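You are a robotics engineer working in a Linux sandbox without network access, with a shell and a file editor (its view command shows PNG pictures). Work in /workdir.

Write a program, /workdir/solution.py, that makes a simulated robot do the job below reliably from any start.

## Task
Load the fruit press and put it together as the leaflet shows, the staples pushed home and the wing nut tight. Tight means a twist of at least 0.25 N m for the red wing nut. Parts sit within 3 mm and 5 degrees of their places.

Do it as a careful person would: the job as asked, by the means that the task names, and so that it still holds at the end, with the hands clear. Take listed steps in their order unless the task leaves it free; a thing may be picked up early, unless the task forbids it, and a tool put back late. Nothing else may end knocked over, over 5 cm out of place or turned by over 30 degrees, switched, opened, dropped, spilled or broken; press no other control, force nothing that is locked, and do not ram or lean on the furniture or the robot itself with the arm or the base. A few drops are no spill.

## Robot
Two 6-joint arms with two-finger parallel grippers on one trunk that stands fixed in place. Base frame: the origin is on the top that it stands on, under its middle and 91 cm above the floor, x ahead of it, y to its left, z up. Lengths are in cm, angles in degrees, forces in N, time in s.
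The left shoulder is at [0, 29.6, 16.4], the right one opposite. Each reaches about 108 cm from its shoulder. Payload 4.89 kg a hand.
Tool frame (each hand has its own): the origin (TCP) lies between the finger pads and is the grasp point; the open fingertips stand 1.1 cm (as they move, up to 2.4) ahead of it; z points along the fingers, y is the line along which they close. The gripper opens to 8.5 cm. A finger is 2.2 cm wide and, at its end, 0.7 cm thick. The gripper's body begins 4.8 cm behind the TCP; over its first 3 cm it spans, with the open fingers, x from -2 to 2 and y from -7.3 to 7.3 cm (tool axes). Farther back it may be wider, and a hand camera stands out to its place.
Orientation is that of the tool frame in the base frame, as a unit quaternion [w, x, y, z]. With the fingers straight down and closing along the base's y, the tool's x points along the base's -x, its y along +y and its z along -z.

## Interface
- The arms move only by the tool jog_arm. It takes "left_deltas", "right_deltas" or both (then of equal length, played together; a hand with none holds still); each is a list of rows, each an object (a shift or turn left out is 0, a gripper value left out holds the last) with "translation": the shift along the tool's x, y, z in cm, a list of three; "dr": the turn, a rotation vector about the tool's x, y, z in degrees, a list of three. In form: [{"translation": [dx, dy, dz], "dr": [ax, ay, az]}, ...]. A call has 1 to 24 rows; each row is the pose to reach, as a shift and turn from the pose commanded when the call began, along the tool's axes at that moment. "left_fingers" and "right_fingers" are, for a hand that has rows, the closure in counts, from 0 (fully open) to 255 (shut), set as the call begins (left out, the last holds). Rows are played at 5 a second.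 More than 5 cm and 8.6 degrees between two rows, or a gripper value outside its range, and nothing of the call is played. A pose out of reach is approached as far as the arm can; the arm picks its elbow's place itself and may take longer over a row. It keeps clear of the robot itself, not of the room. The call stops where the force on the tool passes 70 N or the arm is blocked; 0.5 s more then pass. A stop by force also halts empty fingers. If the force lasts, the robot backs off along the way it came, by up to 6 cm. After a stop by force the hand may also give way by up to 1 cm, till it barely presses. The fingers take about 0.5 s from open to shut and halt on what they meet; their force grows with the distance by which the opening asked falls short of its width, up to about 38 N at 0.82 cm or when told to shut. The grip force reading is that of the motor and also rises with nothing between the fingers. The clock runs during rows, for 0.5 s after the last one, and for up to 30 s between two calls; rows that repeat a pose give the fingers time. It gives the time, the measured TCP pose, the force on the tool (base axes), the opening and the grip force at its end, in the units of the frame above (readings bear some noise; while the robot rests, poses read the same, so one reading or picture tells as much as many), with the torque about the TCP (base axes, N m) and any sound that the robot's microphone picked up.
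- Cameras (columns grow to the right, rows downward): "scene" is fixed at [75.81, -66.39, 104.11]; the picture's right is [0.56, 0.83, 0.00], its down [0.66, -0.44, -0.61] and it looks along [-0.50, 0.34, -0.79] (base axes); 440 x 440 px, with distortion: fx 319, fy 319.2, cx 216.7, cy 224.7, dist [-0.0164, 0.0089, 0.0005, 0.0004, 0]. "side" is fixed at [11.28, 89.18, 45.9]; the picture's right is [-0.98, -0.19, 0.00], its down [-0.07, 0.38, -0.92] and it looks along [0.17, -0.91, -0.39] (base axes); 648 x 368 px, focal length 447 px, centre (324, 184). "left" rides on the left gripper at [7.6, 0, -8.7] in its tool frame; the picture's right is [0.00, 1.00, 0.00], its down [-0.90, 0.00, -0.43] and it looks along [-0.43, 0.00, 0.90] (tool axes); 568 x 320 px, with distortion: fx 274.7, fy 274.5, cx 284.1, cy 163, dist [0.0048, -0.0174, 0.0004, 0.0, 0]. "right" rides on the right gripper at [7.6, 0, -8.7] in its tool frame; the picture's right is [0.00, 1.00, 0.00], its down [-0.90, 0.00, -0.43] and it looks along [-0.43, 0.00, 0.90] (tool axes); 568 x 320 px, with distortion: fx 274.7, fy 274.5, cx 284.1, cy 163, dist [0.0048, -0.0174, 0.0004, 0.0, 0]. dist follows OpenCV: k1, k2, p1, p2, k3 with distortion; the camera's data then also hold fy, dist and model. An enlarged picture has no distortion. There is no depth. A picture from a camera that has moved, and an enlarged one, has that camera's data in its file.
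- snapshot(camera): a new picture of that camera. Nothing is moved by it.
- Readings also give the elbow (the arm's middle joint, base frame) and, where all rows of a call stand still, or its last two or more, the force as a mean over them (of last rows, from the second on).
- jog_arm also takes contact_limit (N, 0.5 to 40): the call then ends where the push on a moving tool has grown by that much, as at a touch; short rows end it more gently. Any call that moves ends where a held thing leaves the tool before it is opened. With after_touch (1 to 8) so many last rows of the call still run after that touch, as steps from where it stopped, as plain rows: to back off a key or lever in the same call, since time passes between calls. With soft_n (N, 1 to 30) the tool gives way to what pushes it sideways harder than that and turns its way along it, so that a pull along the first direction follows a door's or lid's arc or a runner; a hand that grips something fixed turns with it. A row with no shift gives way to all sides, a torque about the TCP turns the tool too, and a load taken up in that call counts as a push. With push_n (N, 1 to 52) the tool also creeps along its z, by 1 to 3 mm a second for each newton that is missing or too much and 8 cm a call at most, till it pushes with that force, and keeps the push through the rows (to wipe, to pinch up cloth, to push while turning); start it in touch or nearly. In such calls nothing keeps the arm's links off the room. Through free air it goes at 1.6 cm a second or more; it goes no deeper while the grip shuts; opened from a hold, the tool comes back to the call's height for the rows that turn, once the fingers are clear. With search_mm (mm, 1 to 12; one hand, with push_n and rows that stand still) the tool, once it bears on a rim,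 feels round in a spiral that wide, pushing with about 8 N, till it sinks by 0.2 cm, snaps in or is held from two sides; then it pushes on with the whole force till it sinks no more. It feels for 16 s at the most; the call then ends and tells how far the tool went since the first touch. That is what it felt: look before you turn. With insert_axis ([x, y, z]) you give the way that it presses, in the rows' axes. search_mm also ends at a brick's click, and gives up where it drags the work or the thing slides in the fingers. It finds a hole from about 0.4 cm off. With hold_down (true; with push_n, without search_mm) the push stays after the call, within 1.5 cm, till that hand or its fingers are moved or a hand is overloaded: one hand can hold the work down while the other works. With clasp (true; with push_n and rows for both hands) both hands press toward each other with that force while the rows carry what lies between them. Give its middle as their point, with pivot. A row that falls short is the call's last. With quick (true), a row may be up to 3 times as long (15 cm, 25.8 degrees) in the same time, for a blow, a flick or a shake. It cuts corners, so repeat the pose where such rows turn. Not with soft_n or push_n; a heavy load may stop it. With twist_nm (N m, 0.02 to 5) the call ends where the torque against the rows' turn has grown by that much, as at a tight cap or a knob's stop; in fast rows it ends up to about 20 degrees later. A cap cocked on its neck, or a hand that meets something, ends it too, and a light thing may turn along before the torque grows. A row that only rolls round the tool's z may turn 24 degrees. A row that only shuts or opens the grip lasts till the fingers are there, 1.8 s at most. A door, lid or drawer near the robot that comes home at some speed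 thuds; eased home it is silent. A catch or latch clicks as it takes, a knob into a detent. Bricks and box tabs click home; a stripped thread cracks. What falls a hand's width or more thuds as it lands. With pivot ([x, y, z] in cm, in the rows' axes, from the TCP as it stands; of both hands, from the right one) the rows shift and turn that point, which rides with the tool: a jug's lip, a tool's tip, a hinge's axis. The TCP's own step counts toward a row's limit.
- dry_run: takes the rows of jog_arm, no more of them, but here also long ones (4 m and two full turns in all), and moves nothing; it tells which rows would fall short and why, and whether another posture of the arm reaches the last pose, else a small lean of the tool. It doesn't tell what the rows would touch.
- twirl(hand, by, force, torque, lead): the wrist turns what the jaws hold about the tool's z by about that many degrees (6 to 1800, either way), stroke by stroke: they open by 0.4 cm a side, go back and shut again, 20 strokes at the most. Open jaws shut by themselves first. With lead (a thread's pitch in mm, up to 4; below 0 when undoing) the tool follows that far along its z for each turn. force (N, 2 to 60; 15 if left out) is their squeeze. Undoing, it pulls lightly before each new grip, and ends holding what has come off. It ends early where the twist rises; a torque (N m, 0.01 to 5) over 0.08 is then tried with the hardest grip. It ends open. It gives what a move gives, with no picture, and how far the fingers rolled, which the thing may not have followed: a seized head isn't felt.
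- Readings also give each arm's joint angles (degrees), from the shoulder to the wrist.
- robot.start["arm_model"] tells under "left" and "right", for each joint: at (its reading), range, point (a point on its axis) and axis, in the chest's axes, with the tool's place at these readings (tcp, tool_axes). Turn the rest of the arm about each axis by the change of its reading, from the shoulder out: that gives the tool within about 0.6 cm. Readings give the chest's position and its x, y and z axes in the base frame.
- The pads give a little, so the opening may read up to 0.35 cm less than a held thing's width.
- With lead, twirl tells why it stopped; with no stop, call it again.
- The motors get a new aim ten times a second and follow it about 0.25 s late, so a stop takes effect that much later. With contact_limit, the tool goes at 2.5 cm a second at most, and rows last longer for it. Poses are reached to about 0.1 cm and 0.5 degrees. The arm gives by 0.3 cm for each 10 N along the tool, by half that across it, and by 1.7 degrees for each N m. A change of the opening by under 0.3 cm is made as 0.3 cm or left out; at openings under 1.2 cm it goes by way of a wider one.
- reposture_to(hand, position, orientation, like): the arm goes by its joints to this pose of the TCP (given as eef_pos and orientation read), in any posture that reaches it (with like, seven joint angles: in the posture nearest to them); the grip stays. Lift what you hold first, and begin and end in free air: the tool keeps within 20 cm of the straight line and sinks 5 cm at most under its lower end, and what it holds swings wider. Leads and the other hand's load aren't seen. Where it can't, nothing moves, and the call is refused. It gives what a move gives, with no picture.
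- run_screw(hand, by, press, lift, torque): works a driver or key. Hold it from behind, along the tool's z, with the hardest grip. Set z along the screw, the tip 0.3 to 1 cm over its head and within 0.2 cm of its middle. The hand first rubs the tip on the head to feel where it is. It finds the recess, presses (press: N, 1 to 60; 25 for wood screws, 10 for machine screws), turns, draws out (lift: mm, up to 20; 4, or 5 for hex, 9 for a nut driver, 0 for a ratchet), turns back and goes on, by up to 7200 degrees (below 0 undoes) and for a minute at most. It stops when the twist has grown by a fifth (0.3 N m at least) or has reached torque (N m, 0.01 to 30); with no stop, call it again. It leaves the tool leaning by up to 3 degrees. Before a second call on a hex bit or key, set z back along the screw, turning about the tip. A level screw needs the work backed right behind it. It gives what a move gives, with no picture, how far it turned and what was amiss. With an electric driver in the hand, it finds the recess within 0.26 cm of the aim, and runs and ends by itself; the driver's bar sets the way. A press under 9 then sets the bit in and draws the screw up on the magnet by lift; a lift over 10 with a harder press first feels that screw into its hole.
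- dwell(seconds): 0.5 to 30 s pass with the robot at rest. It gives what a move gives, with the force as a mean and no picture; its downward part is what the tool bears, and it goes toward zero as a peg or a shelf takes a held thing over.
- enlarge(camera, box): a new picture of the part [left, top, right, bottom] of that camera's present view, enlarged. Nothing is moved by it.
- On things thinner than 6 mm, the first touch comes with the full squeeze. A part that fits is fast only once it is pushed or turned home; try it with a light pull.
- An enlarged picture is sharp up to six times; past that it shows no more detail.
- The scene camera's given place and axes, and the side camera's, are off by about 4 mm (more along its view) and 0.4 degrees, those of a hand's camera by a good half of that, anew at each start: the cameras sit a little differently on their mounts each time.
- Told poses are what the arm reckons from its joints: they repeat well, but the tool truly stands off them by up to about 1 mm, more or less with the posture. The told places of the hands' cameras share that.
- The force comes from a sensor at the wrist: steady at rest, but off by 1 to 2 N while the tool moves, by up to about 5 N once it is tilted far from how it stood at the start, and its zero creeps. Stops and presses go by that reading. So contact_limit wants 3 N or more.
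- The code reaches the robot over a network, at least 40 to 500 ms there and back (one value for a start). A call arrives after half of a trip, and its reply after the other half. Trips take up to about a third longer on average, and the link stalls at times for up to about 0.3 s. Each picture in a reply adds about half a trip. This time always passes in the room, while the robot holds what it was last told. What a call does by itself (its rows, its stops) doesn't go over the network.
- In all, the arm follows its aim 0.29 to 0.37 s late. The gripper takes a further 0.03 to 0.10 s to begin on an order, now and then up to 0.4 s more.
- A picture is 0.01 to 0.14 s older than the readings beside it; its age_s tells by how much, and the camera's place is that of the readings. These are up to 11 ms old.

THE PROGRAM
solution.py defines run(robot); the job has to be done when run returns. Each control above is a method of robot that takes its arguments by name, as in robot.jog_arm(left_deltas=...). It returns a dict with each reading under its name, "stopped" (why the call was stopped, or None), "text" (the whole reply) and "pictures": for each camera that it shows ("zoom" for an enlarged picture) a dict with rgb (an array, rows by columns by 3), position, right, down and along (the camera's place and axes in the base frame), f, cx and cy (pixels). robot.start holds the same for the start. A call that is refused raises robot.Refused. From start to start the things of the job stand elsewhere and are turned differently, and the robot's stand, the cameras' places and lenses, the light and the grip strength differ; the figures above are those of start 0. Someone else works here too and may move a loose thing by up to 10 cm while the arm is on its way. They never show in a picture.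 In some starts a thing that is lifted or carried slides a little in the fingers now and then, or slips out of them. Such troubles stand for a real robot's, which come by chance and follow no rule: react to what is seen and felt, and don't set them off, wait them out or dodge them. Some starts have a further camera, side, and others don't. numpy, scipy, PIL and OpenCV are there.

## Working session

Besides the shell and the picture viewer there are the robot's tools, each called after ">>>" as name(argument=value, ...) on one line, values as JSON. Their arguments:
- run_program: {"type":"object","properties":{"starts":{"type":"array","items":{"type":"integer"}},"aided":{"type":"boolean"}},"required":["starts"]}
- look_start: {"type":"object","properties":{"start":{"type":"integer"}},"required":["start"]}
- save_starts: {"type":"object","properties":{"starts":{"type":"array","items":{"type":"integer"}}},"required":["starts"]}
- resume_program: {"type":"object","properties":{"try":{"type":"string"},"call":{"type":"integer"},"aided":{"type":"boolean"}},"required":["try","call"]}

Start 0 reads:
time: 0.0
left_eef_pos: [55.97, 2.72, 36.0]
left_orientation: [0.0, 0.001, 1.0, -0.001]
left_contact_force: [0.0, 0.0, 0.0]
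left_torque: [0.0, 0.0, 0.0]
left_finger_gap: 8.53
left_grip_force: 0.1
left_joint angles: [26.0, 17.8, 0.0, 67.3, 85.2, 89.9, 25.9]
left_elbow: [17.41, 35.7, 56.9]
right_eef_pos: [21.47, -78.82, 36.87]
right_orientation: [0.0, 0.0, 1.0, 0.001]
right_contact_force: [0.0, 0.0, 0.0]
right_torque: [0.0, 0.0, 0.0]
right_finger_gap: 8.53
right_grip_force: 0.0
right_joint angles: [-86.8, -15.5, 0.0, 100.0, 84.4, 90.0, -86.8]
right_elbow: [6.1, -30.6, 57.4]
chest position: [-0.02, 0.01, 16.4]
chest axes: [[1.0, -0.0002, 0.0], [0.0002, 1.0, 0.0], [0.0, 0.0, 1.0]]
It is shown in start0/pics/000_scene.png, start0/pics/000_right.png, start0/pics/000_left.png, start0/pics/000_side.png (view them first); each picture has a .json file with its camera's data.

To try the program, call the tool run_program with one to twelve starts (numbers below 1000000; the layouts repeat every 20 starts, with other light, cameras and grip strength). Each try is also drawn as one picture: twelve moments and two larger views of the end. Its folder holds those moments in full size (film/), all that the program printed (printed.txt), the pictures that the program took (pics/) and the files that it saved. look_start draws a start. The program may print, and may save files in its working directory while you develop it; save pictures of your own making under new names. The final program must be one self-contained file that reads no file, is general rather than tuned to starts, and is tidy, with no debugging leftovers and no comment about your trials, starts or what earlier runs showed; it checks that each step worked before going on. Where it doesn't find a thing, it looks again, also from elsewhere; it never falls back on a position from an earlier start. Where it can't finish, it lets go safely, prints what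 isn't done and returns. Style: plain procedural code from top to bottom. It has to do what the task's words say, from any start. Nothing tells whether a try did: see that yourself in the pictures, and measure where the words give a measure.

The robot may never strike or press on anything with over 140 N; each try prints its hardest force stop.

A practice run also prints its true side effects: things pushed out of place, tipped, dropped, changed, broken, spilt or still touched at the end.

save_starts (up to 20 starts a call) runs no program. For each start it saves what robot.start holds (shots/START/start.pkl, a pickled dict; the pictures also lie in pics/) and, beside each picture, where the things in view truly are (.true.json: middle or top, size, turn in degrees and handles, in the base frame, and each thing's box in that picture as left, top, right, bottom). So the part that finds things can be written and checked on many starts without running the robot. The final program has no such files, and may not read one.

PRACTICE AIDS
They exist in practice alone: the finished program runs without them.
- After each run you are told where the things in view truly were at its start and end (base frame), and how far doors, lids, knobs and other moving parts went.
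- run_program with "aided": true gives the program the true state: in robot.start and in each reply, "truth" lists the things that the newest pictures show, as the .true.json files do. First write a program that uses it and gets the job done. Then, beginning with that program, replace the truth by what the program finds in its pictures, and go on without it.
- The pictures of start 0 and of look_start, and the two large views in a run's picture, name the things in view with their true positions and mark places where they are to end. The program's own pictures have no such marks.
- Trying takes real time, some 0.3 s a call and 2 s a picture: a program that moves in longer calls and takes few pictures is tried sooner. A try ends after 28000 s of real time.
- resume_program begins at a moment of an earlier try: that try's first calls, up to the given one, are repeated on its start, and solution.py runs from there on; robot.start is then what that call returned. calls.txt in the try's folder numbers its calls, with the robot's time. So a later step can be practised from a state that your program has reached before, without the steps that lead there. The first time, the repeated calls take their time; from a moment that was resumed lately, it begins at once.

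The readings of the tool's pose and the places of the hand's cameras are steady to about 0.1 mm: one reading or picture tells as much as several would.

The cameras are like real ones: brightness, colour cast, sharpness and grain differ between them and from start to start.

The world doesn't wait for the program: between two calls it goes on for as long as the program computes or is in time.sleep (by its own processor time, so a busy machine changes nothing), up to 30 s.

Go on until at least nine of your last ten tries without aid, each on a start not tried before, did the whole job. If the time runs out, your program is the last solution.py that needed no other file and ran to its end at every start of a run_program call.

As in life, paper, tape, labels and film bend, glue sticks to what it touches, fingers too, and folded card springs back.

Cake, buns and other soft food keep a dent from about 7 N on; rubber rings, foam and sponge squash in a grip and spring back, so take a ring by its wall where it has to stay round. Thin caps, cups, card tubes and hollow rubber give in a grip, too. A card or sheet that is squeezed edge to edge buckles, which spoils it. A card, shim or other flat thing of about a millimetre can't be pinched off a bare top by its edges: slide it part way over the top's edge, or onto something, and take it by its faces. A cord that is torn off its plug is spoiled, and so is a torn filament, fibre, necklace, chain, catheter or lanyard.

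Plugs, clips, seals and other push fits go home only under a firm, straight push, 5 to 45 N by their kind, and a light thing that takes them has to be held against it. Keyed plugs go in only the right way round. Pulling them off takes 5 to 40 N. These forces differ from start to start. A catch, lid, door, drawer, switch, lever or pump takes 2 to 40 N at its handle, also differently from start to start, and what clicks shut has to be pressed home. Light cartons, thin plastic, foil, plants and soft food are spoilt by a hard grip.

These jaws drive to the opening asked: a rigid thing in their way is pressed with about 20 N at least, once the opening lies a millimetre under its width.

```bash
cd /workdir; ls -laR . | head -50; for f in start0/pics/*.json; do echo $f; cat $f; echo; done; nproc; free -g; python3 -c "import numpy, scipy, cv2, PIL; print(numpy.__version__, scipy.__version__, cv2.__version__, PIL.__version__)"
```

```text
.:
total 16
drwxr-xr-x  4 agent agent 4096 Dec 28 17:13 .
drwxr-xr-x 22 root  root  4096 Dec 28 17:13 ..
drwxr-xr-x  2 agent agent 4096 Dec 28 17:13 pics
drwxr-xr-x  3 agent agent 4096 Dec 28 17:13 start0

./pics:
total 8
drwxr-xr-x 2 agent agent 4096 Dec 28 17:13 .
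drwxr-xr-x 4 agent agent 4096 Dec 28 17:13 ..

./start0:
total 12
drwxr-xr-x 3 agent agent 4096 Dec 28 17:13 .
drwxr-xr-x 4 agent agent 4096 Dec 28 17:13 ..
drwxr-xr-x 2 agent agent 4096 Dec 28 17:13 pics

./start0/pics:
total 1332
drwxr-xr-x 2 agent agent   4096 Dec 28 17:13 .
drwxr-xr-x 3 agent agent   4096 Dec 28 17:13 ..
-rw-r--r-- 1 agent agent    261 Jan  1  1970 000_left.json
-rw-r--r-- 1 agent agent 277360 Jan  1  1970 000_left.png
-rw-r--r-- 1 agent agent    265 Jan  1  1970 000_right.json
-rw-r--r-- 1 agent agent 259422 Jan  1  1970 000_right.png
-rw-r--r-- 1 agent agent    273 Jan  1  1970 000_scene.json
-rw-r--r-- 1 agent agent 352870 Jan  1  1970 000_scene.png
-rw-r--r-- 1 agent agent    194 Jan  1  1970 000_side.json
-rw-r--r-- 1 agent agent 439739 Jan  1  1970 000_side.png
start0/pics/000_left.json
{"position": [48.46, 2.72, 44.66], "right": [0.0009, 1.0, -0.0018], "down": [0.9028, -0.0, 0.43], "along": [0.43, -0.0021, -0.9028], "f": 274.7, "cx": 284.1, "cy": 163.0, "fy": 274.5, "dist": [0.0048, -0.0174, 0.0004, 0.0, 0], "model": "radial", "age_s": 0.028}
start0/pics/000_right.json
{"position": [13.86, -78.83, 45.55], "right": [0.0, 1.0, 0.0019], "down": [0.9028, -0.0008, 0.4301], "along": [0.4301, 0.0017, -0.9028], "f": 274.7, "cx": 284.1, "cy": 163.0, "fy": 274.5, "dist": [0.0048, -0.0174, 0.0004, 0.0, 0], "model": "radial", "age_s": 0.022}
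start0/pics/000_scene.json
{"position": [75.81, -66.39, 104.11], "right": [0.5589, 0.8292, 0.0], "down": [0.658, -0.4436, -0.6085], "along": [-0.5045, 0.3401, -0.7936], "f": 319.0, "cx": 216.7, "cy": 224.7, "fy": 319.2, "dist": [-0.0164, 0.0089, 0.0005, 0.0004, 0], "model": "radial", "age_s": 0.023}
start0/pics/000_side.json
{"position": [11.28, 89.18, 45.9], "right": [-0.9826, -0.1856, 0.0], "down": [-0.0717, 0.3793, -0.9225], "along": [0.1712, -0.9065, -0.386], "f": 447.4, "cx": 324.0, "cy": 184.0, "age_s": 0.024}
2
               total        used        free      shared  buff/cache   available
Mem:               3           0           3           0           0           3
Swap:              0           0           0
2.3.5 1.16.1 4.12.0 12.3.0
```

View /workdir/start0/pics/000_scene.png

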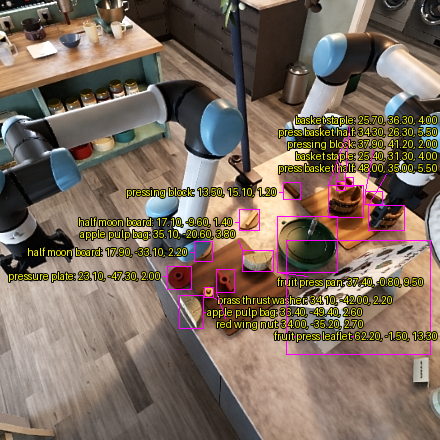

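View /workdir/start0/pics/000_right.png

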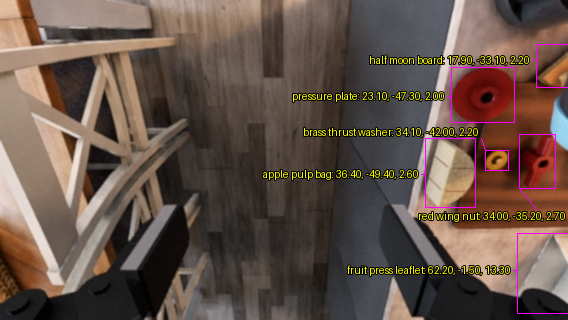

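View /workdir/start0/pics/000_left.png

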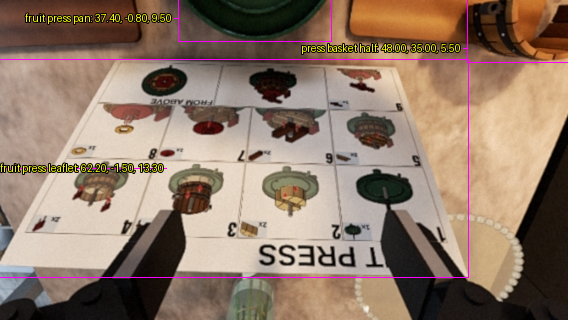

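View /workdir/start0/pics/000_side.png

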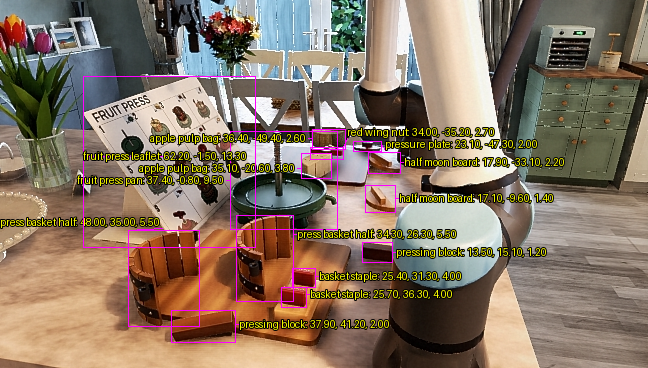

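>>> save_starts(starts=[0,1,2,3,4,5,6,7,8,9,10,11,12,13,14,15,16,17,18,19])

```text
shots/0: start.pkl, pics/000_scene.true.json, pics/000_right.true.json, pics/000_left.true.json, pics/000_side.true.json
shots/1: start.pkl, pics/000_scene.true.json, pics/000_right.true.json, pics/000_left.true.json, pics/000_side.true.json
shots/2: start.pkl, pics/000_scene.true.json, pics/000_right.true.json, pics/000_left.true.json, pics/000_side.true.json
shots/3: start.pkl, pics/000_scene.true.json, pics/000_right.true.json, pics/000_left.true.json, pics/000_side.true.json
shots/4: start.pkl, pics/000_scene.true.json, pics/000_right.true.json, pics/000_left.true.json, pics/000_side.true.json
shots/5: start.pkl, pics/000_scene.true.json, pics/000_right.true.json, pics/000_left.true.json, pics/000_side.true.json
shots/6: start.pkl, pics/000_scene.true.json, pics/000_right.true.json, pics/000_left.true.json, pics/000_side.true.json
shots/7: start.pkl, pics/000_scene.true.json, pics/000_right.true.json, pics/000_left.true.json, pics/000_side.true.json
shots/8: start.pkl, pics/000_scene.true.json, pics/000_right.true.json, pics/000_left.true.json, pics/000_side.true.json
shots/9: start.pkl, pics/000_scene.true.json, pics/000_right.true.json, pics/000_left.true.json, pics/000_side.true.json
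shots/10: start.pkl, pics/000_scene.true.json, pics/000_right.true.json, pics/000_left.true.json, pics/000_side.true.json
shots/11: start.pkl, pics/000_scene.true.json, pics/000_right.true.json, pics/000_left.true.json, pics/000_side.true.json
shots/12: start.pkl, pics/000_scene.true.json, pics/000_right.true.json, pics/000_left.true.json, pics/000_side.true.json
shots/13: start.pkl, pics/000_scene.true.json, pics/000_right.true.json, pics/000_left.true.json, pics/000_side.true.json
shots/14: start.pkl, pics/000_scene.true.json, pics/000_right.true.json, pics/000_left.true.json, pics/000_side.true.json
shots/15: start.pkl, pics/000_scene.true.json, pics/000_right.true.json, pics/000_left.true.json, pics/000_side.true.json
shots/16: start.pkl, pics/000_scene.true.json, pics/000_right.true.json, pics/000_left.true.json, pics/000_side.true.json
shots/17: start.pkl, pics/000_scene.true.json, pics/000_right.true.json, pics/000_left.true.json, pics/000_side.true.json
shots/18: start.pkl, pics/000_scene.true.json, pics/000_right.true.json, pics/000_left.true.json, pics/000_side.true.json
shots/19: start.pkl, pics/000_scene.true.json, pics/000_right.true.json, pics/000_left.true.json, pics/000_side.true.json
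```

```bash
cd /workdir; ls shots shots/0 shots/0/pics; cat shots/0/pics/*scene*.true.json; python3 -c "
import pickle
s=pickle.load(open('shots/0/start.pkl','rb'))
for k,v in s.items():
    if k=='pictures':
        for c,p in v.items(): print(c,{a:(b if a!='rgb' else b.shape) for a,b in p.items()})
    else: print(k,v)
"
```

```text
shots:
0
1
10
11
12
13
14
15
16
17
18
19
2
3
4
5
6
7
8
9

shots/0:
pics
start.pkl

shots/0/pics:
000_left.json
000_left.png
000_left.true.json
000_right.json
000_right.png
000_right.true.json
000_scene.json
000_scene.png
000_scene.true.json
000_side.json
000_side.png
000_side.true.json
{"time_s": 0.0, "things": [{"name": "fruit press pan", "centre": [37.4, -0.8, 9.5], "size": [21.6, 24.1, 19.0], "yaw": -88.0, "tilt": 0, "foot_top_z": [0.0, 19.0], "box": [277, 216, 337, 272]}, {"name": "press basket half", "centre": [48.0, 35.0, 5.5], "size": [17.8, 6.8, 8.5], "yaw": -88.0, "tilt": 0, "foot_top_z": [1.2, 9.7], "box": [368, 205, 404, 230]}, {"name": "basket staple", "centre": [25.4, 31.3, 4.0], "size": [1.0, 3.6, 4.8], "yaw": -93.0, "tilt": 0, "foot_top_z": [1.6, 6.4], "box": [336, 181, 345, 190]}, {"name": "apple pulp bag", "centre": [36.4, -49.4, 2.6], "size": [11.2, 4.7, 5.2], "yaw": -1.0, "tilt": 0, "foot_top_z": [0.0, 5.2], "box": [179, 295, 203, 328]}, {"name": "half moon board", "centre": [17.9, -33.1, 2.2], "size": [11.9, 5.1, 2.8], "yaw": -46.0, "tilt": 8, "foot_top_z": [0.0, 4.4], "box": [194, 241, 212, 261]}, {"name": "pressing block", "centre": [37.9, 41.2, 2.0], "size": [2.2, 8.6, 2.4], "yaw": 111.0, "tilt": 17, "foot_top_z": [0.0, 3.9], "box": [365, 191, 382, 204]}, {"name": "press basket half", "centre": [34.3, 26.3, 5.5], "size": [17.8, 6.8, 8.5], "yaw": -93.0, "tilt": 0, "foot_top_z": [1.2, 9.7], "box": [328, 185, 363, 217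]}, {"name": "basket staple", "centre": [25.7, 36.3, 4.0], "size": [1.0, 3.6, 4.8], "yaw": -93.0, "tilt": 0, "foot_top_z": [1.6, 6.4], "box": [345, 177, 353, 186]}, {"name": "apple pulp bag", "centre": [35.1, -20.6, 3.8], "size": [11.2, 4.7, 5.2], "yaw": -112.0, "tilt": 0, "foot_top_z": [1.2, 6.4], "box": [242, 250, 273, 271]}, {"name": "half moon board", "centre": [17.1, -9.6, 1.4], "size": [11.9, 5.1, 2.8], "yaw": -68.0, "tilt": 0, "foot_top_z": [0.0, 2.8], "box": [239, 209, 259, 230]}, {"name": "pressing block", "centre": [13.5, 15.1, 1.2], "size": [2.2, 8.6, 2.4], "yaw": -93.0, "tilt": 0, "foot_top_z": [0.0, 2.4], "box": [283, 182, 300, 199]}, {"name": "pressure plate", "centre": [23.1, -47.3, 2.0], "size": [8.6, 8.2, 2.4], "yaw": -12.0, "tilt": 11, "foot_top_z": [-0.1, 4.1], "box": [167, 266, 191, 289]}, {"name": "brass thrust washer", "centre": [34.1, -42.0, 2.2], "size": [3.6, 3.6, 0.4], "yaw": -89.0, "tilt": 0, "foot_top_z": [2.0, 2.4], "box": [204, 287, 213, 297]}, {"name": "red wing nut", "centre": [34.0, -35.2, 2.7], "size": [9.6, 3.6, 3.0], "yaw": 1.0, "tilt": 0, "foot_top_z": [1.2, 4.2], "box": [216, 269, 234, 292]}, {"name": "fruit press leaflet", "centre": [62.2, -1.5, 13.3], "size": [42.0, 19.3, 26.5], "yaw": -92.0, "tilt": 0, "foot_top_z": [0.0, 26.5], "box": [286, 240, 430, 354]}]}stopped None
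text time: 0.0
left_eef_pos: [55.97, 2.72, 36.0]
left_orientation: [0.0, 0.001, 1.0, -0.001]
left_contact_force: [0.0, 0.0, 0.0]
left_torque: [0.0, 0.0, 0.0]
left_finger_gap: 8.53
left_grip_force: 0.1
left_joint angles: [26.0, 17.8, 0.0, 67.3, 85.2, 89.9, 25.9]
left_elbow: [17.41, 35.7, 56.9]
right_eef_pos: [21.47, -78.82, 36.87]
right_orientation: [0.0, 0.0, 1.0, 0.001]
right_contact_force: [0.0, 0.0, 0.0]
right_torque: [0.0, 0.0, 0.0]
right_finger_gap: 8.53
right_grip_force: 0.0
right_joint angles: [-86.8, -15.5, 0.0, 100.0, 84.4, 90.0, -86.8]
right_elbow: [6.1, -30.6, 57.4]
chest position: [-0.02, 0.01, 16.4]
chest axes: [[1.0, -0.0002, 0.0], [0.0002, 1.0, 0.0], [0.0, 0.0, 1.0]]
time 0.0
left_eef_pos [55.97, 2.72, 36.0]
left_orientation [0.0, 0.001, 1.0, -0.001]
left_contact_force [0.0, 0.0, 0.0]
left_torque [0.0, 0.0, 0.0]
left_finger_gap 8.53
left_grip_force 0.1
left_joint angles [26.0, 17.8, 0.0, 67.3, 85.2, 89.9, 25.9]
left_elbow [17.41, 35.7, 56.9]
right_eef_pos [21.47, -78.82, 36.87]
right_orientation [0.0, 0.0, 1.0, 0.001]
right_contact_force [0.0, 0.0, 0.0]
right_torque [0.0, 0.0, 0.0]
right_finger_gap 8.53
right_grip_force 0.0
right_joint angles [-86.8, -15.5, 0.0, 100.0, 84.4, 90.0, -86.8]
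right_elbow [6.1, -30.6, 57.4]
chest position [-0.02, 0.01, 16.4]
chest axes [[1.0, -0.0002, 0.0], [0.0002, 1.0, 0.0], [0.0, 0.0, 1.0]]
scene {'position': array([ 75.81, -66.39, 104.11]), 'right': array([0.5589, 0.8292, 0.    ]), 'down': array([ 0.658 , -0.4436, -0.6085]), 'along': array([-0.5045,  0.3401, -0.7936]), 'f': 319.0, 'cx': 216.7, 'cy': 224.7, 'fy': 319.2, 'dist': array([-0.0164,  0.0089,  0.0005,  0.0004,  0.    ]), 'model': 'radial', 'age_s': 0.023, 'rgb': (440, 440, 3)}
right {'position': array([ 13.86, -78.83,  45.55]), 'right': array([0.    , 1.    , 0.0019]), 'down': array([ 9.028e-01, -8.000e-04,  4.301e-01]), 'along': array([ 0.4301,  0.0017, -0.9028]), 'f': 274.7, 'cx': 284.1, 'cy': 163.0, 'fy': 274.5, 'dist': array([ 0.0048, -0.0174,  0.0004,  0.    ,  0.    ]), 'model': 'radial', 'age_s': 0.022, 'rgb': (320, 568, 3)}
left {'position': array([48.46,  2.72, 44.66]), 'right': array([ 9.0e-04,  1.0e+00, -1.8e-03]), 'down': array([ 0.9028, -0.    ,  0.43  ]), 'along': array([ 0.43  , -0.0021, -0.9028]), 'f': 274.7, 'cx': 284.1, 'cy': 163.0, 'fy': 274.5, 'dist': array([ 0.0048, -0.0174,  0.0004,  0.    ,  0.    ]), 'model': 'radial', 'age_s': 0.028, 'rgb': (320, 568, 3)}
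side {'position': array([11.28, 89.18, 45.9 ]), 'right': array([-0.9826, -0.1856,  0.    ]), 'down': array([-0.0717,  0.3793, -0.9225]), 'along': array([ 0.1712, -0.9065, -0.386 ]), 'f': 447.4, 'cx': 324.0, 'cy': 184.0, 'age_s': 0.024, 'rgb': (368, 648, 3)}
arm_model {'left': {'at': [25.96, 17.84, 0.0, 67.28, 85.19, 89.92, 25.9], 'range': [[-170.0, 170.0], [-95.0, 112.0], [0.0, 0.0], [2.0, 164.0], [-66.0, 273.0], [-170.0, 170.0], [-175.0, 175.0]], 'point': [[6.0, 42.0, 0.0], [-0.04, 29.59, 0.0], [-0.04, 29.59, 0.0], [17.4, 35.67, 40.46], [52.52, 18.57, 43.8], [46.96, 7.16, 43.8], [55.96, 2.76, 33.81]], 'axis': [[0.0, 0.0, -1.0], [0.4377, 0.8991, 0.0], [0.0, 0.0, 0.0], [0.4377, 0.8991, 0.0], [-0.4377, -0.8991, 0.0], [0.8991, -0.4377, 0.0012], [-0.0005, 0.0018, 1.0]], 'slides': [False, False, False, False, False, False, False], 'tcp': [55.96, 2.73, 19.6], 'tool_axes': [[-1.0, 0.0011, -0.0005], [0.0011, 1.0, -0.0018], [0.0005, -0.0018, -1.0]]}, 'right': {'at': [-86.81, -15.47, 0.0, 99.98, 84.38, 89.97, -86.79], 'range': [[-170.0, 170.0], [-95.0, 112.0], [0.0, 0.0], [2.0, 164.0], [-66.0, 273.0], [-170.0, 170.0], [-175.0, 175.0]], 'point': [[6.0, -42.0, 0.0], [19.78, -41.23, 0.0], [19.78, -41.23, 0.0], [6.07, -30.64, 40.96], [8.24, -69.6, 44.71], [20.92, -68.9, 44.71], [21.48, -78.86, 34.69]], 'axis': [[0.0, 0.0, 1.0], [0.9985, 0.0556, 0.0], [0.0, 0.0, 0.0], [0.9985, 0.0556, 0.0], [-0.9985, -0.0556, 0.0], [-0.0556, 0.9984, 0.0023], [0.0004, 0.0023, -1.0]], 'slides': [False, False, False, False, False, False, False], 'tcp': [21.49, -78.83, 20.49], 'tool_axes': [[-1.0, 0.0004, -0.0004], [0.0004, 1.0, 0.0023], [0.0004, 0.0023, -1.0]]}}
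```

```bash
cd /workdir; mkdir -p tools v; cat > tools/mont.py <<'EOF'
import sys, numpy as np
from PIL import Image, ImageDraw
def montage(files, out, cols=4, scale=1.0, labels=None):
    ims=[(Image.open(f).convert('RGB') if isinstance(f,str) else Image.fromarray(f)) for f in files]
    ims=[i.resize((int(i.width*scale),int(i.height*scale)),Image.LANCZOS) for i in ims]
    w=max(i.width for i in ims); h=max(i.height for i in ims)
    rows=(len(ims)+cols-1)//cols
    M=Image.new('RGB',(w*cols,h*rows))
    for k,i in enumerate(ims):
        M.paste(i,((k%cols)*w,(k//cols)*h))
        lab=labels[k] if labels else (files[k][-28:] if isinstance(files[k],str) else str(k))
        d=ImageDraw.Draw(M); d.rectangle([(k%cols)*w,(k//cols)*h,(k%cols)*w+6*len(lab)+4,(k//cols)*h+12],fill=(0,0,0)); d.text(((k%cols)*w+2,(k//cols)*h),lab,fill=(255,255,0))
    M.save(out)
if __name__=='__main__':
    montage(sys.argv[4:],sys.argv[1],int(sys.argv[2]),float(sys.argv[3]))
EOF
python3 - <<'EOF'
import pickle, json, glob, sys
sys.path.insert(0,'tools')
from mont import montage
ims=[]
for i in range(20):
    s=pickle.load(open(f'shots/{i}/start.pkl','rb'))
    ims.append(s['pictures']['scene']['rgb'])
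    print(i, list(s['pictures']), s['left_eef_pos'], s['right_eef_pos'], s['chest position'], s['pictures']['scene']['position'], s['pictures']['scene']['f'],s['pictures']['left']['f'],s['pictures']['left']['rgb'].shape, s['pictures']['scene']['rgb'].shape)
montage(ims[:12],'v/a.png',4,1.0)
EOF
```

```text
0 ['scene', 'right', 'left', 'side'] [55.97, 2.72, 36.0] [21.47, -78.82, 36.87] [-0.02, 0.01, 16.4] [ 75.81 -66.39 104.11] 319.0 274.7 (320, 568, 3) (440, 440, 3)
1 ['scene', 'right', 'left', 'side'] [54.61, 12.98, 28.33] [59.11, -41.27, 28.17] [0.01, -0.0, 16.4] [97.12  7.73 86.22] 315.7 274.7 (320, 568, 3) (440, 440, 3)
2 ['scene', 'right', 'left', 'side'] [55.12, 10.47, 33.86] [65.35, -28.19, 27.21] [0.0, -0.01, 16.38] [20.53 88.2  73.93] 403.4 274.7 (320, 568, 3) (440, 440, 3)
3 ['scene', 'right', 'left', 'side'] [55.5, 8.44, 36.58] [54.86, -50.5, 32.37] [-0.01, -0.0, 16.4] [ 91.74 -10.17  97.84] 324.7 274.7 (320, 568, 3) (440, 440, 3)
4 ['scene', 'right', 'left', 'side'] [38.85, 0.55, 36.29] [65.38, -28.2, 27.27] [-0.01, 0.0, 16.4] [89.12 16.15 96.64] 366.1 274.7 (320, 568, 3) (440, 440, 3)
5 ['scene', 'right', 'left', 'side'] [56.0, 3.57, 37.41] [65.34, -28.16, 27.21] [0.01, 0.01, 16.39] [66.5  78.27 72.2 ] 465.8 274.7 (320, 568, 3) (440, 440, 3)
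6 ['scene', 'right', 'left', 'side'] [55.12, 10.6, 28.98] [45.71, -38.5, 27.61] [0.01, 0.01, 16.4] [18.49 92.53 76.95] 484.0 274.7 (320, 568, 3) (440, 440, 3)
7 ['scene', 'right', 'left', 'side'] [56.09, -2.06, 34.92] [47.02, -48.42, 33.5] [-0.01, -0.01, 16.39] [29.2  80.13 68.98] 460.1 274.7 (320, 568, 3) (440, 440, 3)
8 ['scene', 'right', 'left', 'side'] [56.06, 1.93, 32.55] [65.36, -28.18, 27.2] [0.01, -0.02, 16.41] [73.94 59.48 65.77] 420.5 274.7 (320, 568, 3) (440, 440, 3)
9 ['scene', 'right', 'left', 'side'] [47.44, 1.63, 28.3] [54.92, -44.45, 30.4] [0.0, 0.02, 16.4] [ 8.67 84.99 72.15] 525.8 274.7 (320, 568, 3) (440, 440, 3)
10 ['scene', 'right', 'left', 'side'] [47.52, -0.81, 28.11] [48.69, -46.68, 29.09] [-0.0, -0.02, 16.4] [95.8  12.31 94.05] 331.9 274.7 (320, 568, 3) (440, 440, 3)
11 ['scene', 'right', 'left', 'side'] [56.1, 1.95, 32.54] [55.29, -48.78, 33.73] [-0.0, 0.0, 16.41] [34.73 77.96 78.06] 493.8 274.7 (320, 568, 3) (440, 440, 3)
12 ['scene', 'right', 'left', 'side'] [55.89, 5.1, 31.22] [55.23, -49.11, 35.55] [0.02, 0.0, 16.4] [118.77  -6.94 123.41] 413.9 274.7 (320, 568, 3) (440, 440, 3)
13 ['scene', 'right', 'left', 'side'] [55.95, 3.91, 36.63] [54.32, -51.97, 27.66] [-0.01, -0.0, 16.4] [105.33 -19.57  91.86] 337.1 274.7 (320, 568, 3) (440, 440, 3)
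14 ['scene', 'right', 'left', 'side'] [56.04, 3.14, 26.93] [49.95, -54.12, 36.71] [0.0, -0.01, 16.41] [136.9  -50.6   90.13] 470.1 274.7 (320, 568, 3) (440, 440, 3)
15 ['scene', 'right', 'left', 'side'] [56.1, -0.75, 31.19] [52.22, -54.26, 33.16] [0.0, 0.0, 16.4] [126.53 -10.64 110.07] 425.8 274.7 (320, 568, 3) (440, 440, 3)
16 ['scene', 'right', 'left', 'side'] [47.49, 0.38, 29.19] [54.4, -44.94, 28.73] [0.01, 0.0, 16.4] [107.75 -21.91  76.62] 344.2 274.7 (320, 568, 3) (440, 440, 3)
17 ['scene', 'right', 'left', 'side'] [61.14, 0.94, 29.48] [53.88, -59.13, 30.04] [0.01, 0.0, 16.4] [ 57.46 -61.57 101.61] 408.6 274.7 (320, 568, 3) (440, 440, 3)
18 ['scene', 'right', 'left', 'side'] [38.89, -0.19, 35.83] [46.6, -54.98, 36.32] [-0.01, -0.01, 16.4] [52.13 76.37 66.9 ] 476.7 274.7 (320, 568, 3) (440, 440, 3)
19 ['scene', 'right', 'left', 'side'] [54.26, 14.24, 32.42] [64.2, -32.71, 29.7] [0.01, -0.01, 16.4] [ 26.31 120.25  81.55] 582.9 274.7 (320, 568, 3) (440, 440, 3)
```

View /workdir/v/a.png

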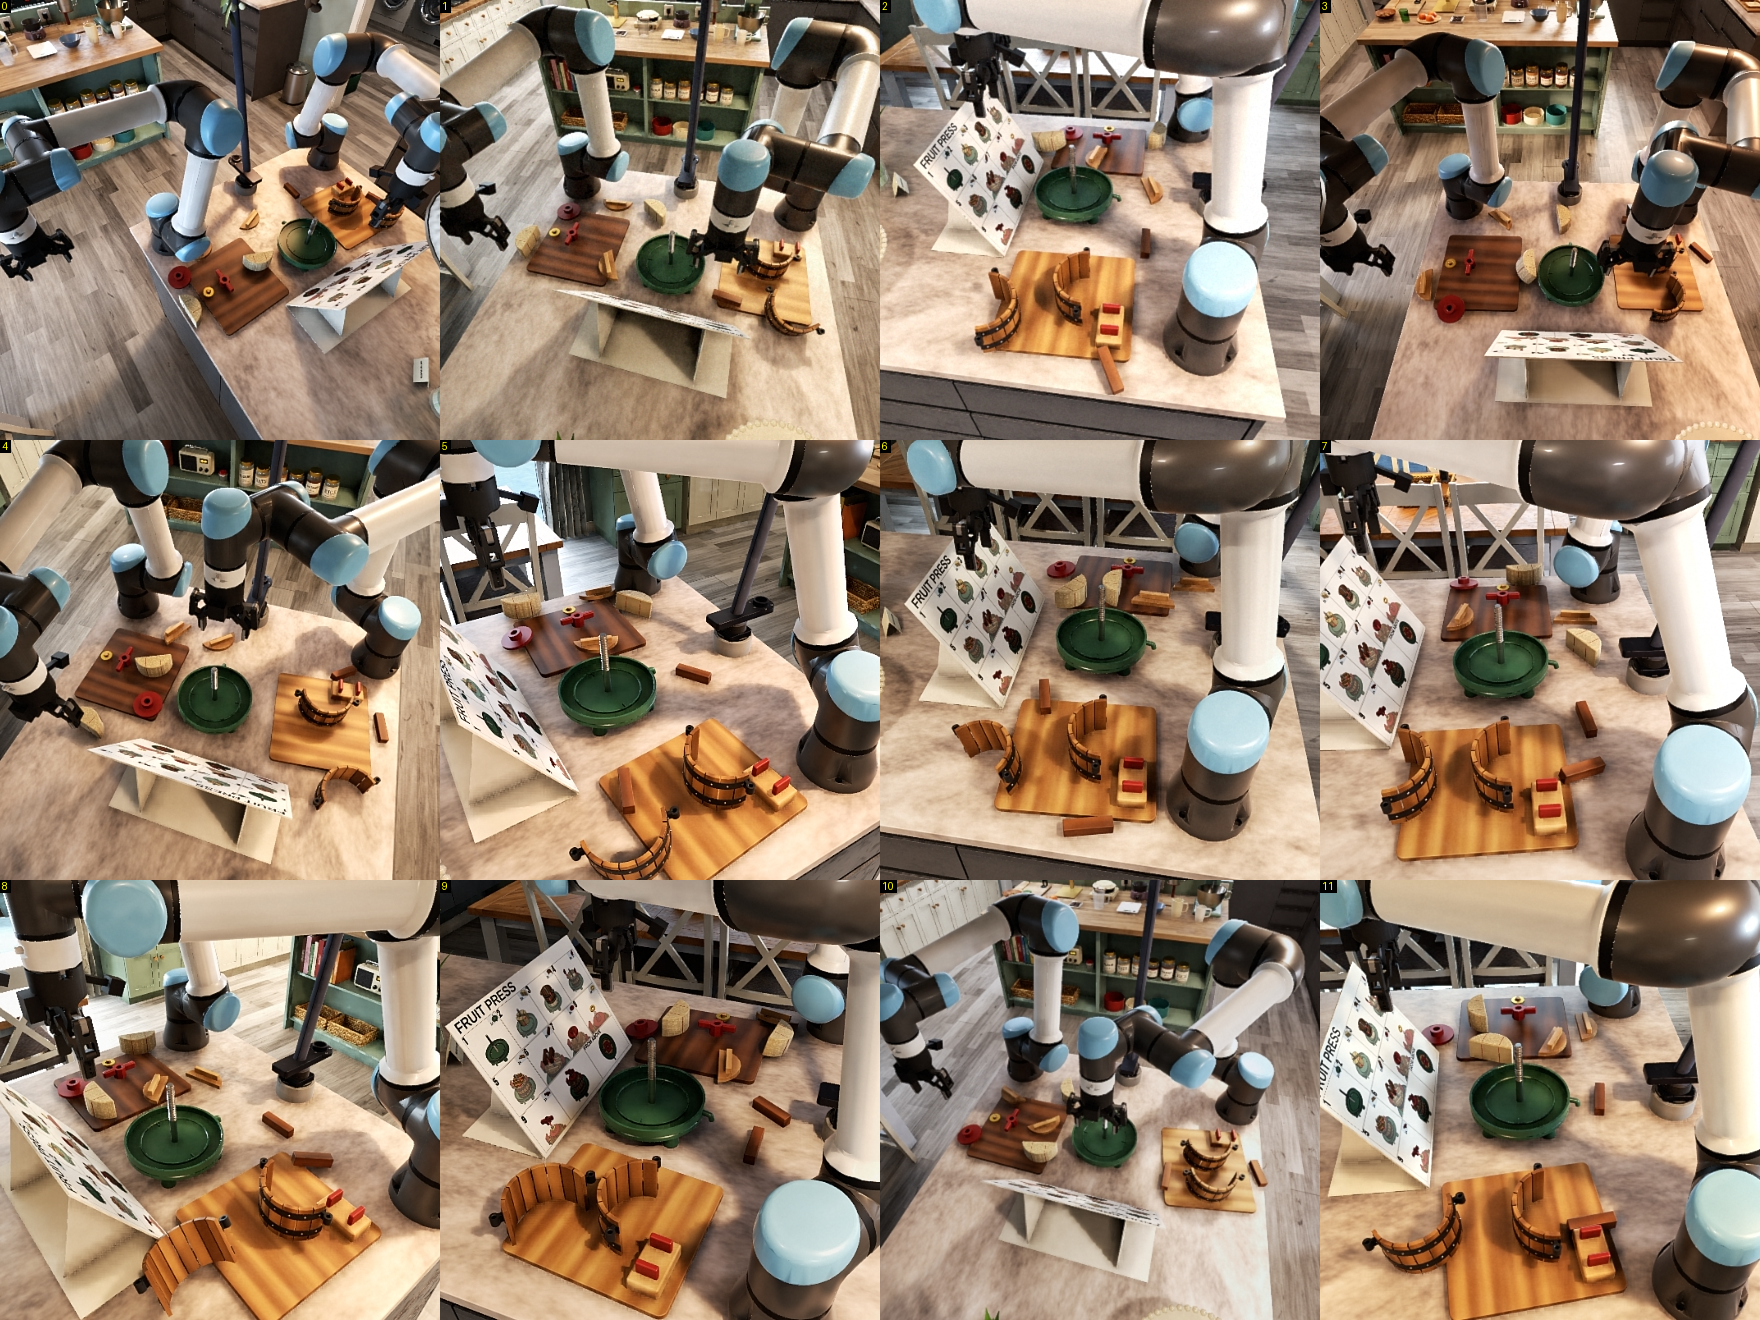

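```bash
cd /workdir; python3 - <<'EOF'
import json,glob,collections
T=collections.defaultdict(list)
for i in range(20):
    seen={}
    for f in glob.glob(f'shots/{i}/pics/*.true.json'):
        for t in json.load(open(f))['things']:
            seen[(t['name'],tuple(t['centre']))]=t
    for (n,c),t in seen.items():
        T[n].append((i,t))
for n,l in T.items():
    print(n, l[0][1]['size'], set(k for i,t in l for k in t))
    print('  '+' | '.join(f"{i}:{t['centre'][0]:.0f},{t['centre'][1]:.0f},{t['centre'][2]} y{t['yaw']:.0f}"+(f" t{t['tilt']}" if t['tilt'] else '') for i,t in l))
EOF
cat > solution.py <<'EOF'
import numpy as np
from scipy.spatial.transform import Rotation as Rot
from PIL import Image

def qrot(q):
    return Rot.from_quat([q[1], q[2], q[3], q[0]])

def run(robot):
    r = robot.start
    print([k for k in r])
    for box in ([70, 70, 270, 270],):
        z = robot.enlarge(camera='side', box=box)
        Image.fromarray(z['pictures']['zoom']['rgb']).save('leaf.png')
        print({k: (v if k != 'rgb' else v.shape) for k, v in z['pictures']['zoom'].items()})
        print(z['text'])
    for i, box in enumerate(([100, 55, 260, 175], [240, 55, 400, 175], [10, 150, 250, 270], [220, 150, 460, 270])):
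        z = robot.enlarge(camera='left', box=box)
        print(z['pictures']['zoom']['rgb'].shape)
    z = robot.snapshot(camera='left')
    print(z['text'])
    z = robot.jog_arm(left_deltas=[{"translation": [0, 0, -1]}])
    print(z['text'], list(z['pictures']))
    z = robot.dry_run(left_deltas=[{"translation": [0, 0, -100]}])
    print(z)
    print(z.get('truth'))
EOF
```

```text
fruit press pan [21.6, 24.1, 19.0] {'foot_top_z', 'tilt', 'yaw', 'box', 'size', 'centre', 'name'}
  0:37,-1,9.5 y-88 | 1:38,0,9.5 y-89 | 2:38,2,9.5 y-92 | 3:37,-1,9.5 y-91 | 4:36,-2,9.5 y-85 | 5:36,4,9.5 y-82 | 6:30,4,9.5 y-90 | 7:32,-4,9.5 y-95 | 8:37,-0,9.5 y-89 | 9:38,7,9.5 y-91 | 10:32,-2,9.5 y-92 | 11:33,1,9.5 y-94 | 12:35,-2,9.5 y-90 | 13:38,-2,9.5 y-84 | 14:34,-0,9.5 y-92 | 15:35,-2,9.5 y-90 | 16:38,-2,9.5 y-88 | 17:32,-3,9.5 y-89 | 18:35,2,9.5 y-90 | 19:34,5,9.5 y-87
press basket half [17.8, 6.8, 8.5] {'foot_top_z', 'tilt', 'yaw', 'box', 'size', 'centre', 'name'}
  0:48,35,5.5 y-88 | 0:34,26,5.5 y-93 | 1:52,34,5.1 y-123 t16 | 1:34,30,5.5 y-92 | 2:46,44,5.5 y98 | 2:34,36,5.5 y-88 | 3:48,29,5.1 y-32 t7 | 3:33,28,5.5 y-90 | 4:52,35,4.3 y126 | 4:33,28,5.5 y-83 | 5:51,42,5.1 y-9 t11 | 5:32,35,5.5 y-84 | 6:46,40,5.2 y143 t9 | 6:29,35,5.5 y-86 | 7:48,28,5.5 y90 | 7:35,27,5.5 y-88 | 8:54,26,5.3 y-180 t33 | 8:34,28,5.5 y-92 | 9:47,38,5.5 y-127 | 9:34,34,5.5 y-95 | 10:44,34,5.5 y-81 | 10:33,32,5.5 y-81 | 11:51,34,5.1 y26 t7 | 11:33,31,5.5 y-83 | 12:56,40,3.3 y-67 t90 | 12:35,31,5.5 y-87 | 13:57,36,3.3 y-18 t90 | 13:36,29,5.5 y-89 | 14:48,35,5.5 y-59 | 14:35,31,5.5 y-94 | 15:50,33,5.1 y-151 t7 | 15:36,29,5.5 y-88 | 16:50,34,5.5 y-54 | 16:36,27,5.5 y-89 | 17:54,28,4.3 y134 | 17:34,26,5.5 y-84 | 18:45,31,5.5 y-124 | 18:32,29,5.5 y-90 | 19:50,36,5.2 y173 t8 | 19:35,36,5.5 y-89
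basket staple [1.0, 3.6, 4.8] {'foot_top_z', 'tilt', 'yaw', 'size', 'centre', 'name'}
  0:25,31,4.0 y-93 | 0:26,36,4.0 y-93 | 1:25,35,4.0 y-92 | 1:26,40,4.0 y-92 | 2:24,40,4.0 y-88 | 2:24,45,4.0 y-88 | 3:24,32,4.0 y-90 | 3:24,37,4.0 y-90 | 4:23,32,4.0 y-83 | 4:22,37,4.0 y-83 | 5:23,39,4.0 y-84 | 5:22,44,4.0 y-84 | 6:20,39,4.0 y-86 | 6:20,44,4.0 y-86 | 7:25,32,4.0 y-88 | 7:25,37,4.0 y-88 | 8:25,32,4.0 y-92 | 8:25,37,4.0 y-92 | 9:25,39,4.0 y-95 | 9:26,44,4.0 y-95 | 10:24,35,4.0 y-81 | 10:23,40,4.0 y-81 | 11:23,34,4.0 y-83 | 11:23,39,4.0 y-83 | 12:25,35,4.0 y-87 | 12:25,40,4.0 y-87 | 13:27,33,4.0 y-89 | 13:26,38,4.0 y-89 | 14:26,36,4.0 y-94 | 14:26,41,4.0 y-94 | 15:26,34,4.0 y-88 | 15:26,38,4.0 y-88 | 16:27,31,4.0 y-89 | 16:27,36,4.0 y-89 | 17:25,29,4.0 y-84 | 17:24,34,4.0 y-84 | 18:23,33,4.0 y-90 | 18:23,38,4.0 y-90 | 19:26,40,4.0 y-89 | 19:26,45,4.0 y-89
apple pulp bag [11.2, 4.7, 5.2] {'foot_top_z', 'tilt', 'yaw', 'box', 'size', 'centre', 'name'}
  0:36,-49,2.6 y-1 | 0:35,-21,3.8 y-112 | 1:16,-8,2.6 y50 | 1:39,-50,2.6 y179 | 2:53,-24,3.4 y-1 t8 | 2:16,-34,2.6 y77 | 3:35,-16,3.5 y-173 t31 | 3:14,-2,2.6 y7 | 4:54,-34,2.6 y76 | 4:33,-24,3.8 y-64 | 5:43,-43,2.6 y-7 | 5:14,-28,3.0 y128 t9 | 6:41,-15,3.8 y59 | 6:32,-20,3.8 y-90 | 7:13,-11,2.6 y123 | 7:27,-49,2.6 y6 | 8:45,-24,3.8 y-90 | 8:22,-44,3.8 y-20 | 9:18,-27,3.1 y84 t12 | 9:44,-27,3.8 y85 | 10:45,-21,3.8 y-77 | 10:16,-21,2.6 y-153 | 11:45,-33,3.8 y-83 | 11:40,-19,3.8 y160 | 12:48,-27,3.8 y12 | 12:33,-50,2.6 y0 | 13:47,-22,3.8 y-118 | 13:54,-38,3.3 y-10 t8 | 14:41,-25,3.8 y-78 | 14:13,-1,2.6 y-9 | 15:45,-24,3.8 y-90 | 15:46,-39,3.8 y40 | 16:15,-15,2.6 y61 | 16:38,-20,3.8 y26 | 17:47,-24,3.8 y-89 | 17:39,-24,3.8 y-89 | 18:45,-34,3.8 y31 | 18:43,-20,3.8 y142 | 19:46,-15,3.8 y65 | 19:36,-17,3.8 y-98
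half moon board [11.9, 5.1, 2.8] {'foot_top_z', 'tilt', 'yaw', 'box', 'size', 'centre', 'name'}
  0:18,-33,2.2 y-46 t8 | 0:17,-10,1.4 y-68 | 1:43,-20,2.6 y-154 | 1:14,-25,1.4 y-87 | 2:17,-6,1.4 y108 | 2:36,-19,2.6 y-101 | 3:42,-50,1.4 y-171 | 3:12,-26,1.4 y48 | 4:15,-7,1.4 y-47 | 4:15,-24,2.0 y158 t8 | 5:32,-16,2.6 y-17 | 5:20,-41,2.0 y-6 t15 | 6:20,-18,2.6 y176 | 6:9,-29,1.4 y-176 | 7:44,-26,2.6 y76 | 7:14,-27,1.4 y174 | 8:30,-23,2.6 y-137 | 8:14,-20,1.4 y106 | 9:28,-14,2.6 y103 | 9:22,-39,2.2 y-13 t21 | 10:33,-23,2.6 y-50 | 10:23,-41,2.6 y-114 | 11:24,-22,2.6 y66 | 11:15,-30,1.4 y92 | 12:29,-21,2.6 y-92 | 12:22,-42,2.6 y-81 | 13:15,-14,1.4 y-74 | 13:31,-24,2.6 y-53 | 14:27,-24,2.6 y143 | 14:22,-44,2.6 y4 | 15:29,-20,2.6 y-95 | 15:13,-26,1.4 y138 | 16:25,-25,2.6 y-91 | 16:24,-40,2.6 y88 | 17:28,-25,2.6 y126 | 17:16,-31,1.4 y83 | 18:19,-21,2.6 y149 | 18:22,-45,2.1 y117 t9 | 19:15,3,1.4 y127 | 19:26,-16,2.6 y25
pressing block [2.2, 8.6, 2.4] {'foot_top_z', 'tilt', 'yaw', 'box', 'size', 'centre', 'name'}
  0:38,41,2.0 y111 t17 | 0:14,15,1.2 y-93 | 1:47,19,2.4 y-10 | 1:23,19,2.4 y34 | 2:23,52,2.0 y28 t10 | 2:18,16,1.2 y-179 | 3:27,46,1.2 y-57 | 3:13,24,1.2 y-5 | 4:16,33,1.9 y44 t12 | 4:31,45,1.1 y103 t90 | 5:46,29,2.4 y-20 | 5:16,6,1.2 y-146 | 6:26,50,1.2 y104 | 6:41,23,2.4 y-165 | 7:16,13,1.2 y9 | 7:18,26,2.0 y-67 t10 | 8:14,8,1.2 y1 | 8:17,21,2.0 y-123 t11 | 9:17,9,1.2 y-1 | 9:16,-2,1.2 y60 | 10:32,48,1.1 y18 t90 | 10:42,20,2.4 y89 | 11:22,31,2.4 y-81 | 11:16,-2,1.2 y172 | 12:25,16,2.3 y-44 t18 | 12:17,2,1.2 y-163 | 13:26,16,2.4 y-42 | 13:22,47,1.2 y91 | 14:22,29,2.4 y167 | 14:36,46,2.0 y132 t12 | 15:44,16,2.4 y-16 | 15:20,27,2.0 y117 t10 | 16:16,29,1.2 y9 | 16:14,14,1.2 y84 | 17:13,4,1.2 y99 | 17:14,17,1.2 y-4 | 18:18,3,1.2 y-28 | 18:24,22,2.4 y-175 | 19:36,49,2.4 y93 |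 19:19,36,1.2 y-174
pressure plate [8.6, 8.2, 2.4] {'foot_top_z', 'tilt', 'yaw', 'box', 'size', 'centre', 'name'}
  0:23,-47,2.0 y-12 t11 | 1:22,-41,2.4 y179 | 2:47,-33,2.4 y-166 | 3:51,-39,2.4 y159 t17 | 4:44,-21,2.4 y-84 | 5:49,-30,2.2 y101 t14 | 6:49,-31,1.8 y59 t8 | 7:46,-47,2.1 y142 t12 | 8:46,-37,2.4 y-80 | 9:53,-23,1.9 y-178 t10 | 10:43,-48,1.9 y-175 t10 | 11:55,-29,1.2 y-166 | 12:47,-43,2.4 y103 | 13:16,-28,1.2 y-107 | 14:44,-40,2.4 y-148 | 15:20,-39,2.2 y110 t14 | 16:52,-40,1.9 y30 t10 | 17:53,-39,2.0 y-77 t12 | 18:47,-47,1.8 y-167 t9 | 19:18,-34,2.4 y-21
brass thrust washer [3.6, 3.6, 0.4] {'foot_top_z', 'tilt', 'yaw', 'box', 'size', 'centre', 'name'}
  0:34,-42,2.2 y-89 | 1:33,-42,2.2 y-92 | 2:34,-37,2.2 y-90 | 3:34,-42,2.2 y-90 | 4:32,-41,2.2 y-91 | 5:32,-36,2.2 y-90 | 6:28,-37,2.2 y-90 | 7:34,-42,2.2 y-90 | 8:34,-42,2.2 y-90 | 9:34,-34,2.2 y-89 | 10:34,-42,2.2 y-91 | 11:34,-42,2.2 y-90 | 12:34,-42,2.2 y-90 | 13:34,-41,2.2 y-93 | 14:33,-42,2.2 y-82 | 15:34,-42,2.2 y-90 | 16:34,-42,2.2 y-91 | 17:35,-42,2.2 y-90 | 18:31,-39,2.2 y-93 | 19:30,-34,2.2 y-98
red wing nut [9.6, 3.6, 3.0] {'foot_top_z', 'tilt', 'yaw', 'box', 'size', 'centre', 'name'}
  0:34,-35,2.7 y1 | 1:33,-35,2.7 y-2 | 2:34,-30,2.7 y0 | 3:34,-35,2.7 y0 | 4:32,-34,2.7 y-1 | 5:32,-29,2.7 y0 | 6:28,-30,2.7 y0 | 7:34,-35,2.7 y0 | 8:34,-35,2.7 y0 | 9:34,-28,2.7 y1 | 10:34,-35,2.7 y-1 | 11:34,-35,2.7 y0 | 12:34,-35,2.7 y0 | 13:34,-34,2.7 y-3 | 14:32,-35,2.7 y8 | 15:34,-35,2.7 y0 | 16:34,-35,2.7 y-1 | 17:35,-35,2.7 y0 | 18:31,-32,2.7 y-3 | 19:31,-27,2.7 y-8
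fruit press leaflet [42.0, 19.3, 26.5] {'foot_top_z', 'tilt', 'yaw', 'box', 'size', 'centre', 'name'}
  0:62,-2,13.3 y-92 | 1:63,-0,13.3 y-93 | 2:62,4,13.3 y-90 | 3:66,-1,13.3 y-90 | 4:64,2,13.3 y-90 | 5:63,4,13.3 y-88 | 6:59,5,13.3 y-89 | 7:64,-3,13.3 y-91 | 8:62,-0,13.3 y-88 | 9:63,5,13.3 y-91 | 10:63,-2,13.3 y-90 | 11:63,-0,13.3 y-88 | 12:63,1,13.3 y-89 | 13:63,-2,13.3 y-90 | 14:63,-2,13.3 y-91 | 15:64,-5,13.3 y-92 | 16:63,-2,13.3 y-90 | 17:64,-2,13.3 y-87 | 18:62,-4,13.3 y-90 | 19:64,4,13.3 y-89
dark press board [27.0, 29.0, 3.2] {'foot_top_z', 'tilt', 'yaw', 'box', 'size', 'centre', 'name'}
  1:35,-32,1.6 y-92 | 2:35,-26,1.6 y-90 | 3:36,-31,1.6 y-90 | 4:34,-30,1.6 y-91 | 5:33,-25,1.6 y-90 | 6:30,-26,1.6 y-90 | 7:35,-32,1.6 y-90 | 8:35,-32,1.6 y-90 | 9:36,-24,1.6 y-89 | 10:36,-31,1.6 y-91 | 11:35,-32,1.6 y-90 | 12:35,-32,1.6 y-90 | 13:36,-31,1.6 y-93 | 15:35,-32,1.6 y-90 | 16:35,-32,1.6 y-91
table card [7.0, 4.1, 4.5] {'foot_top_z', 'tilt', 'yaw', 'handles', 'size', 'centre', 'name'}
  14:92,-2,2.3 y-55
tulip bunch [37.7, 21.2, 40.9] {'foot_top_z', 'tilt', 'yaw', 'box', 'size', 'centre', 'name'}
  17:101,-2,21.7 y-90
beech press board [27.0, 29.0, 3.8] {'foot_top_z', 'tilt', 'yaw', 'box', 'size', 'centre', 'name'}
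  19:36,36,1.9 y-89
```

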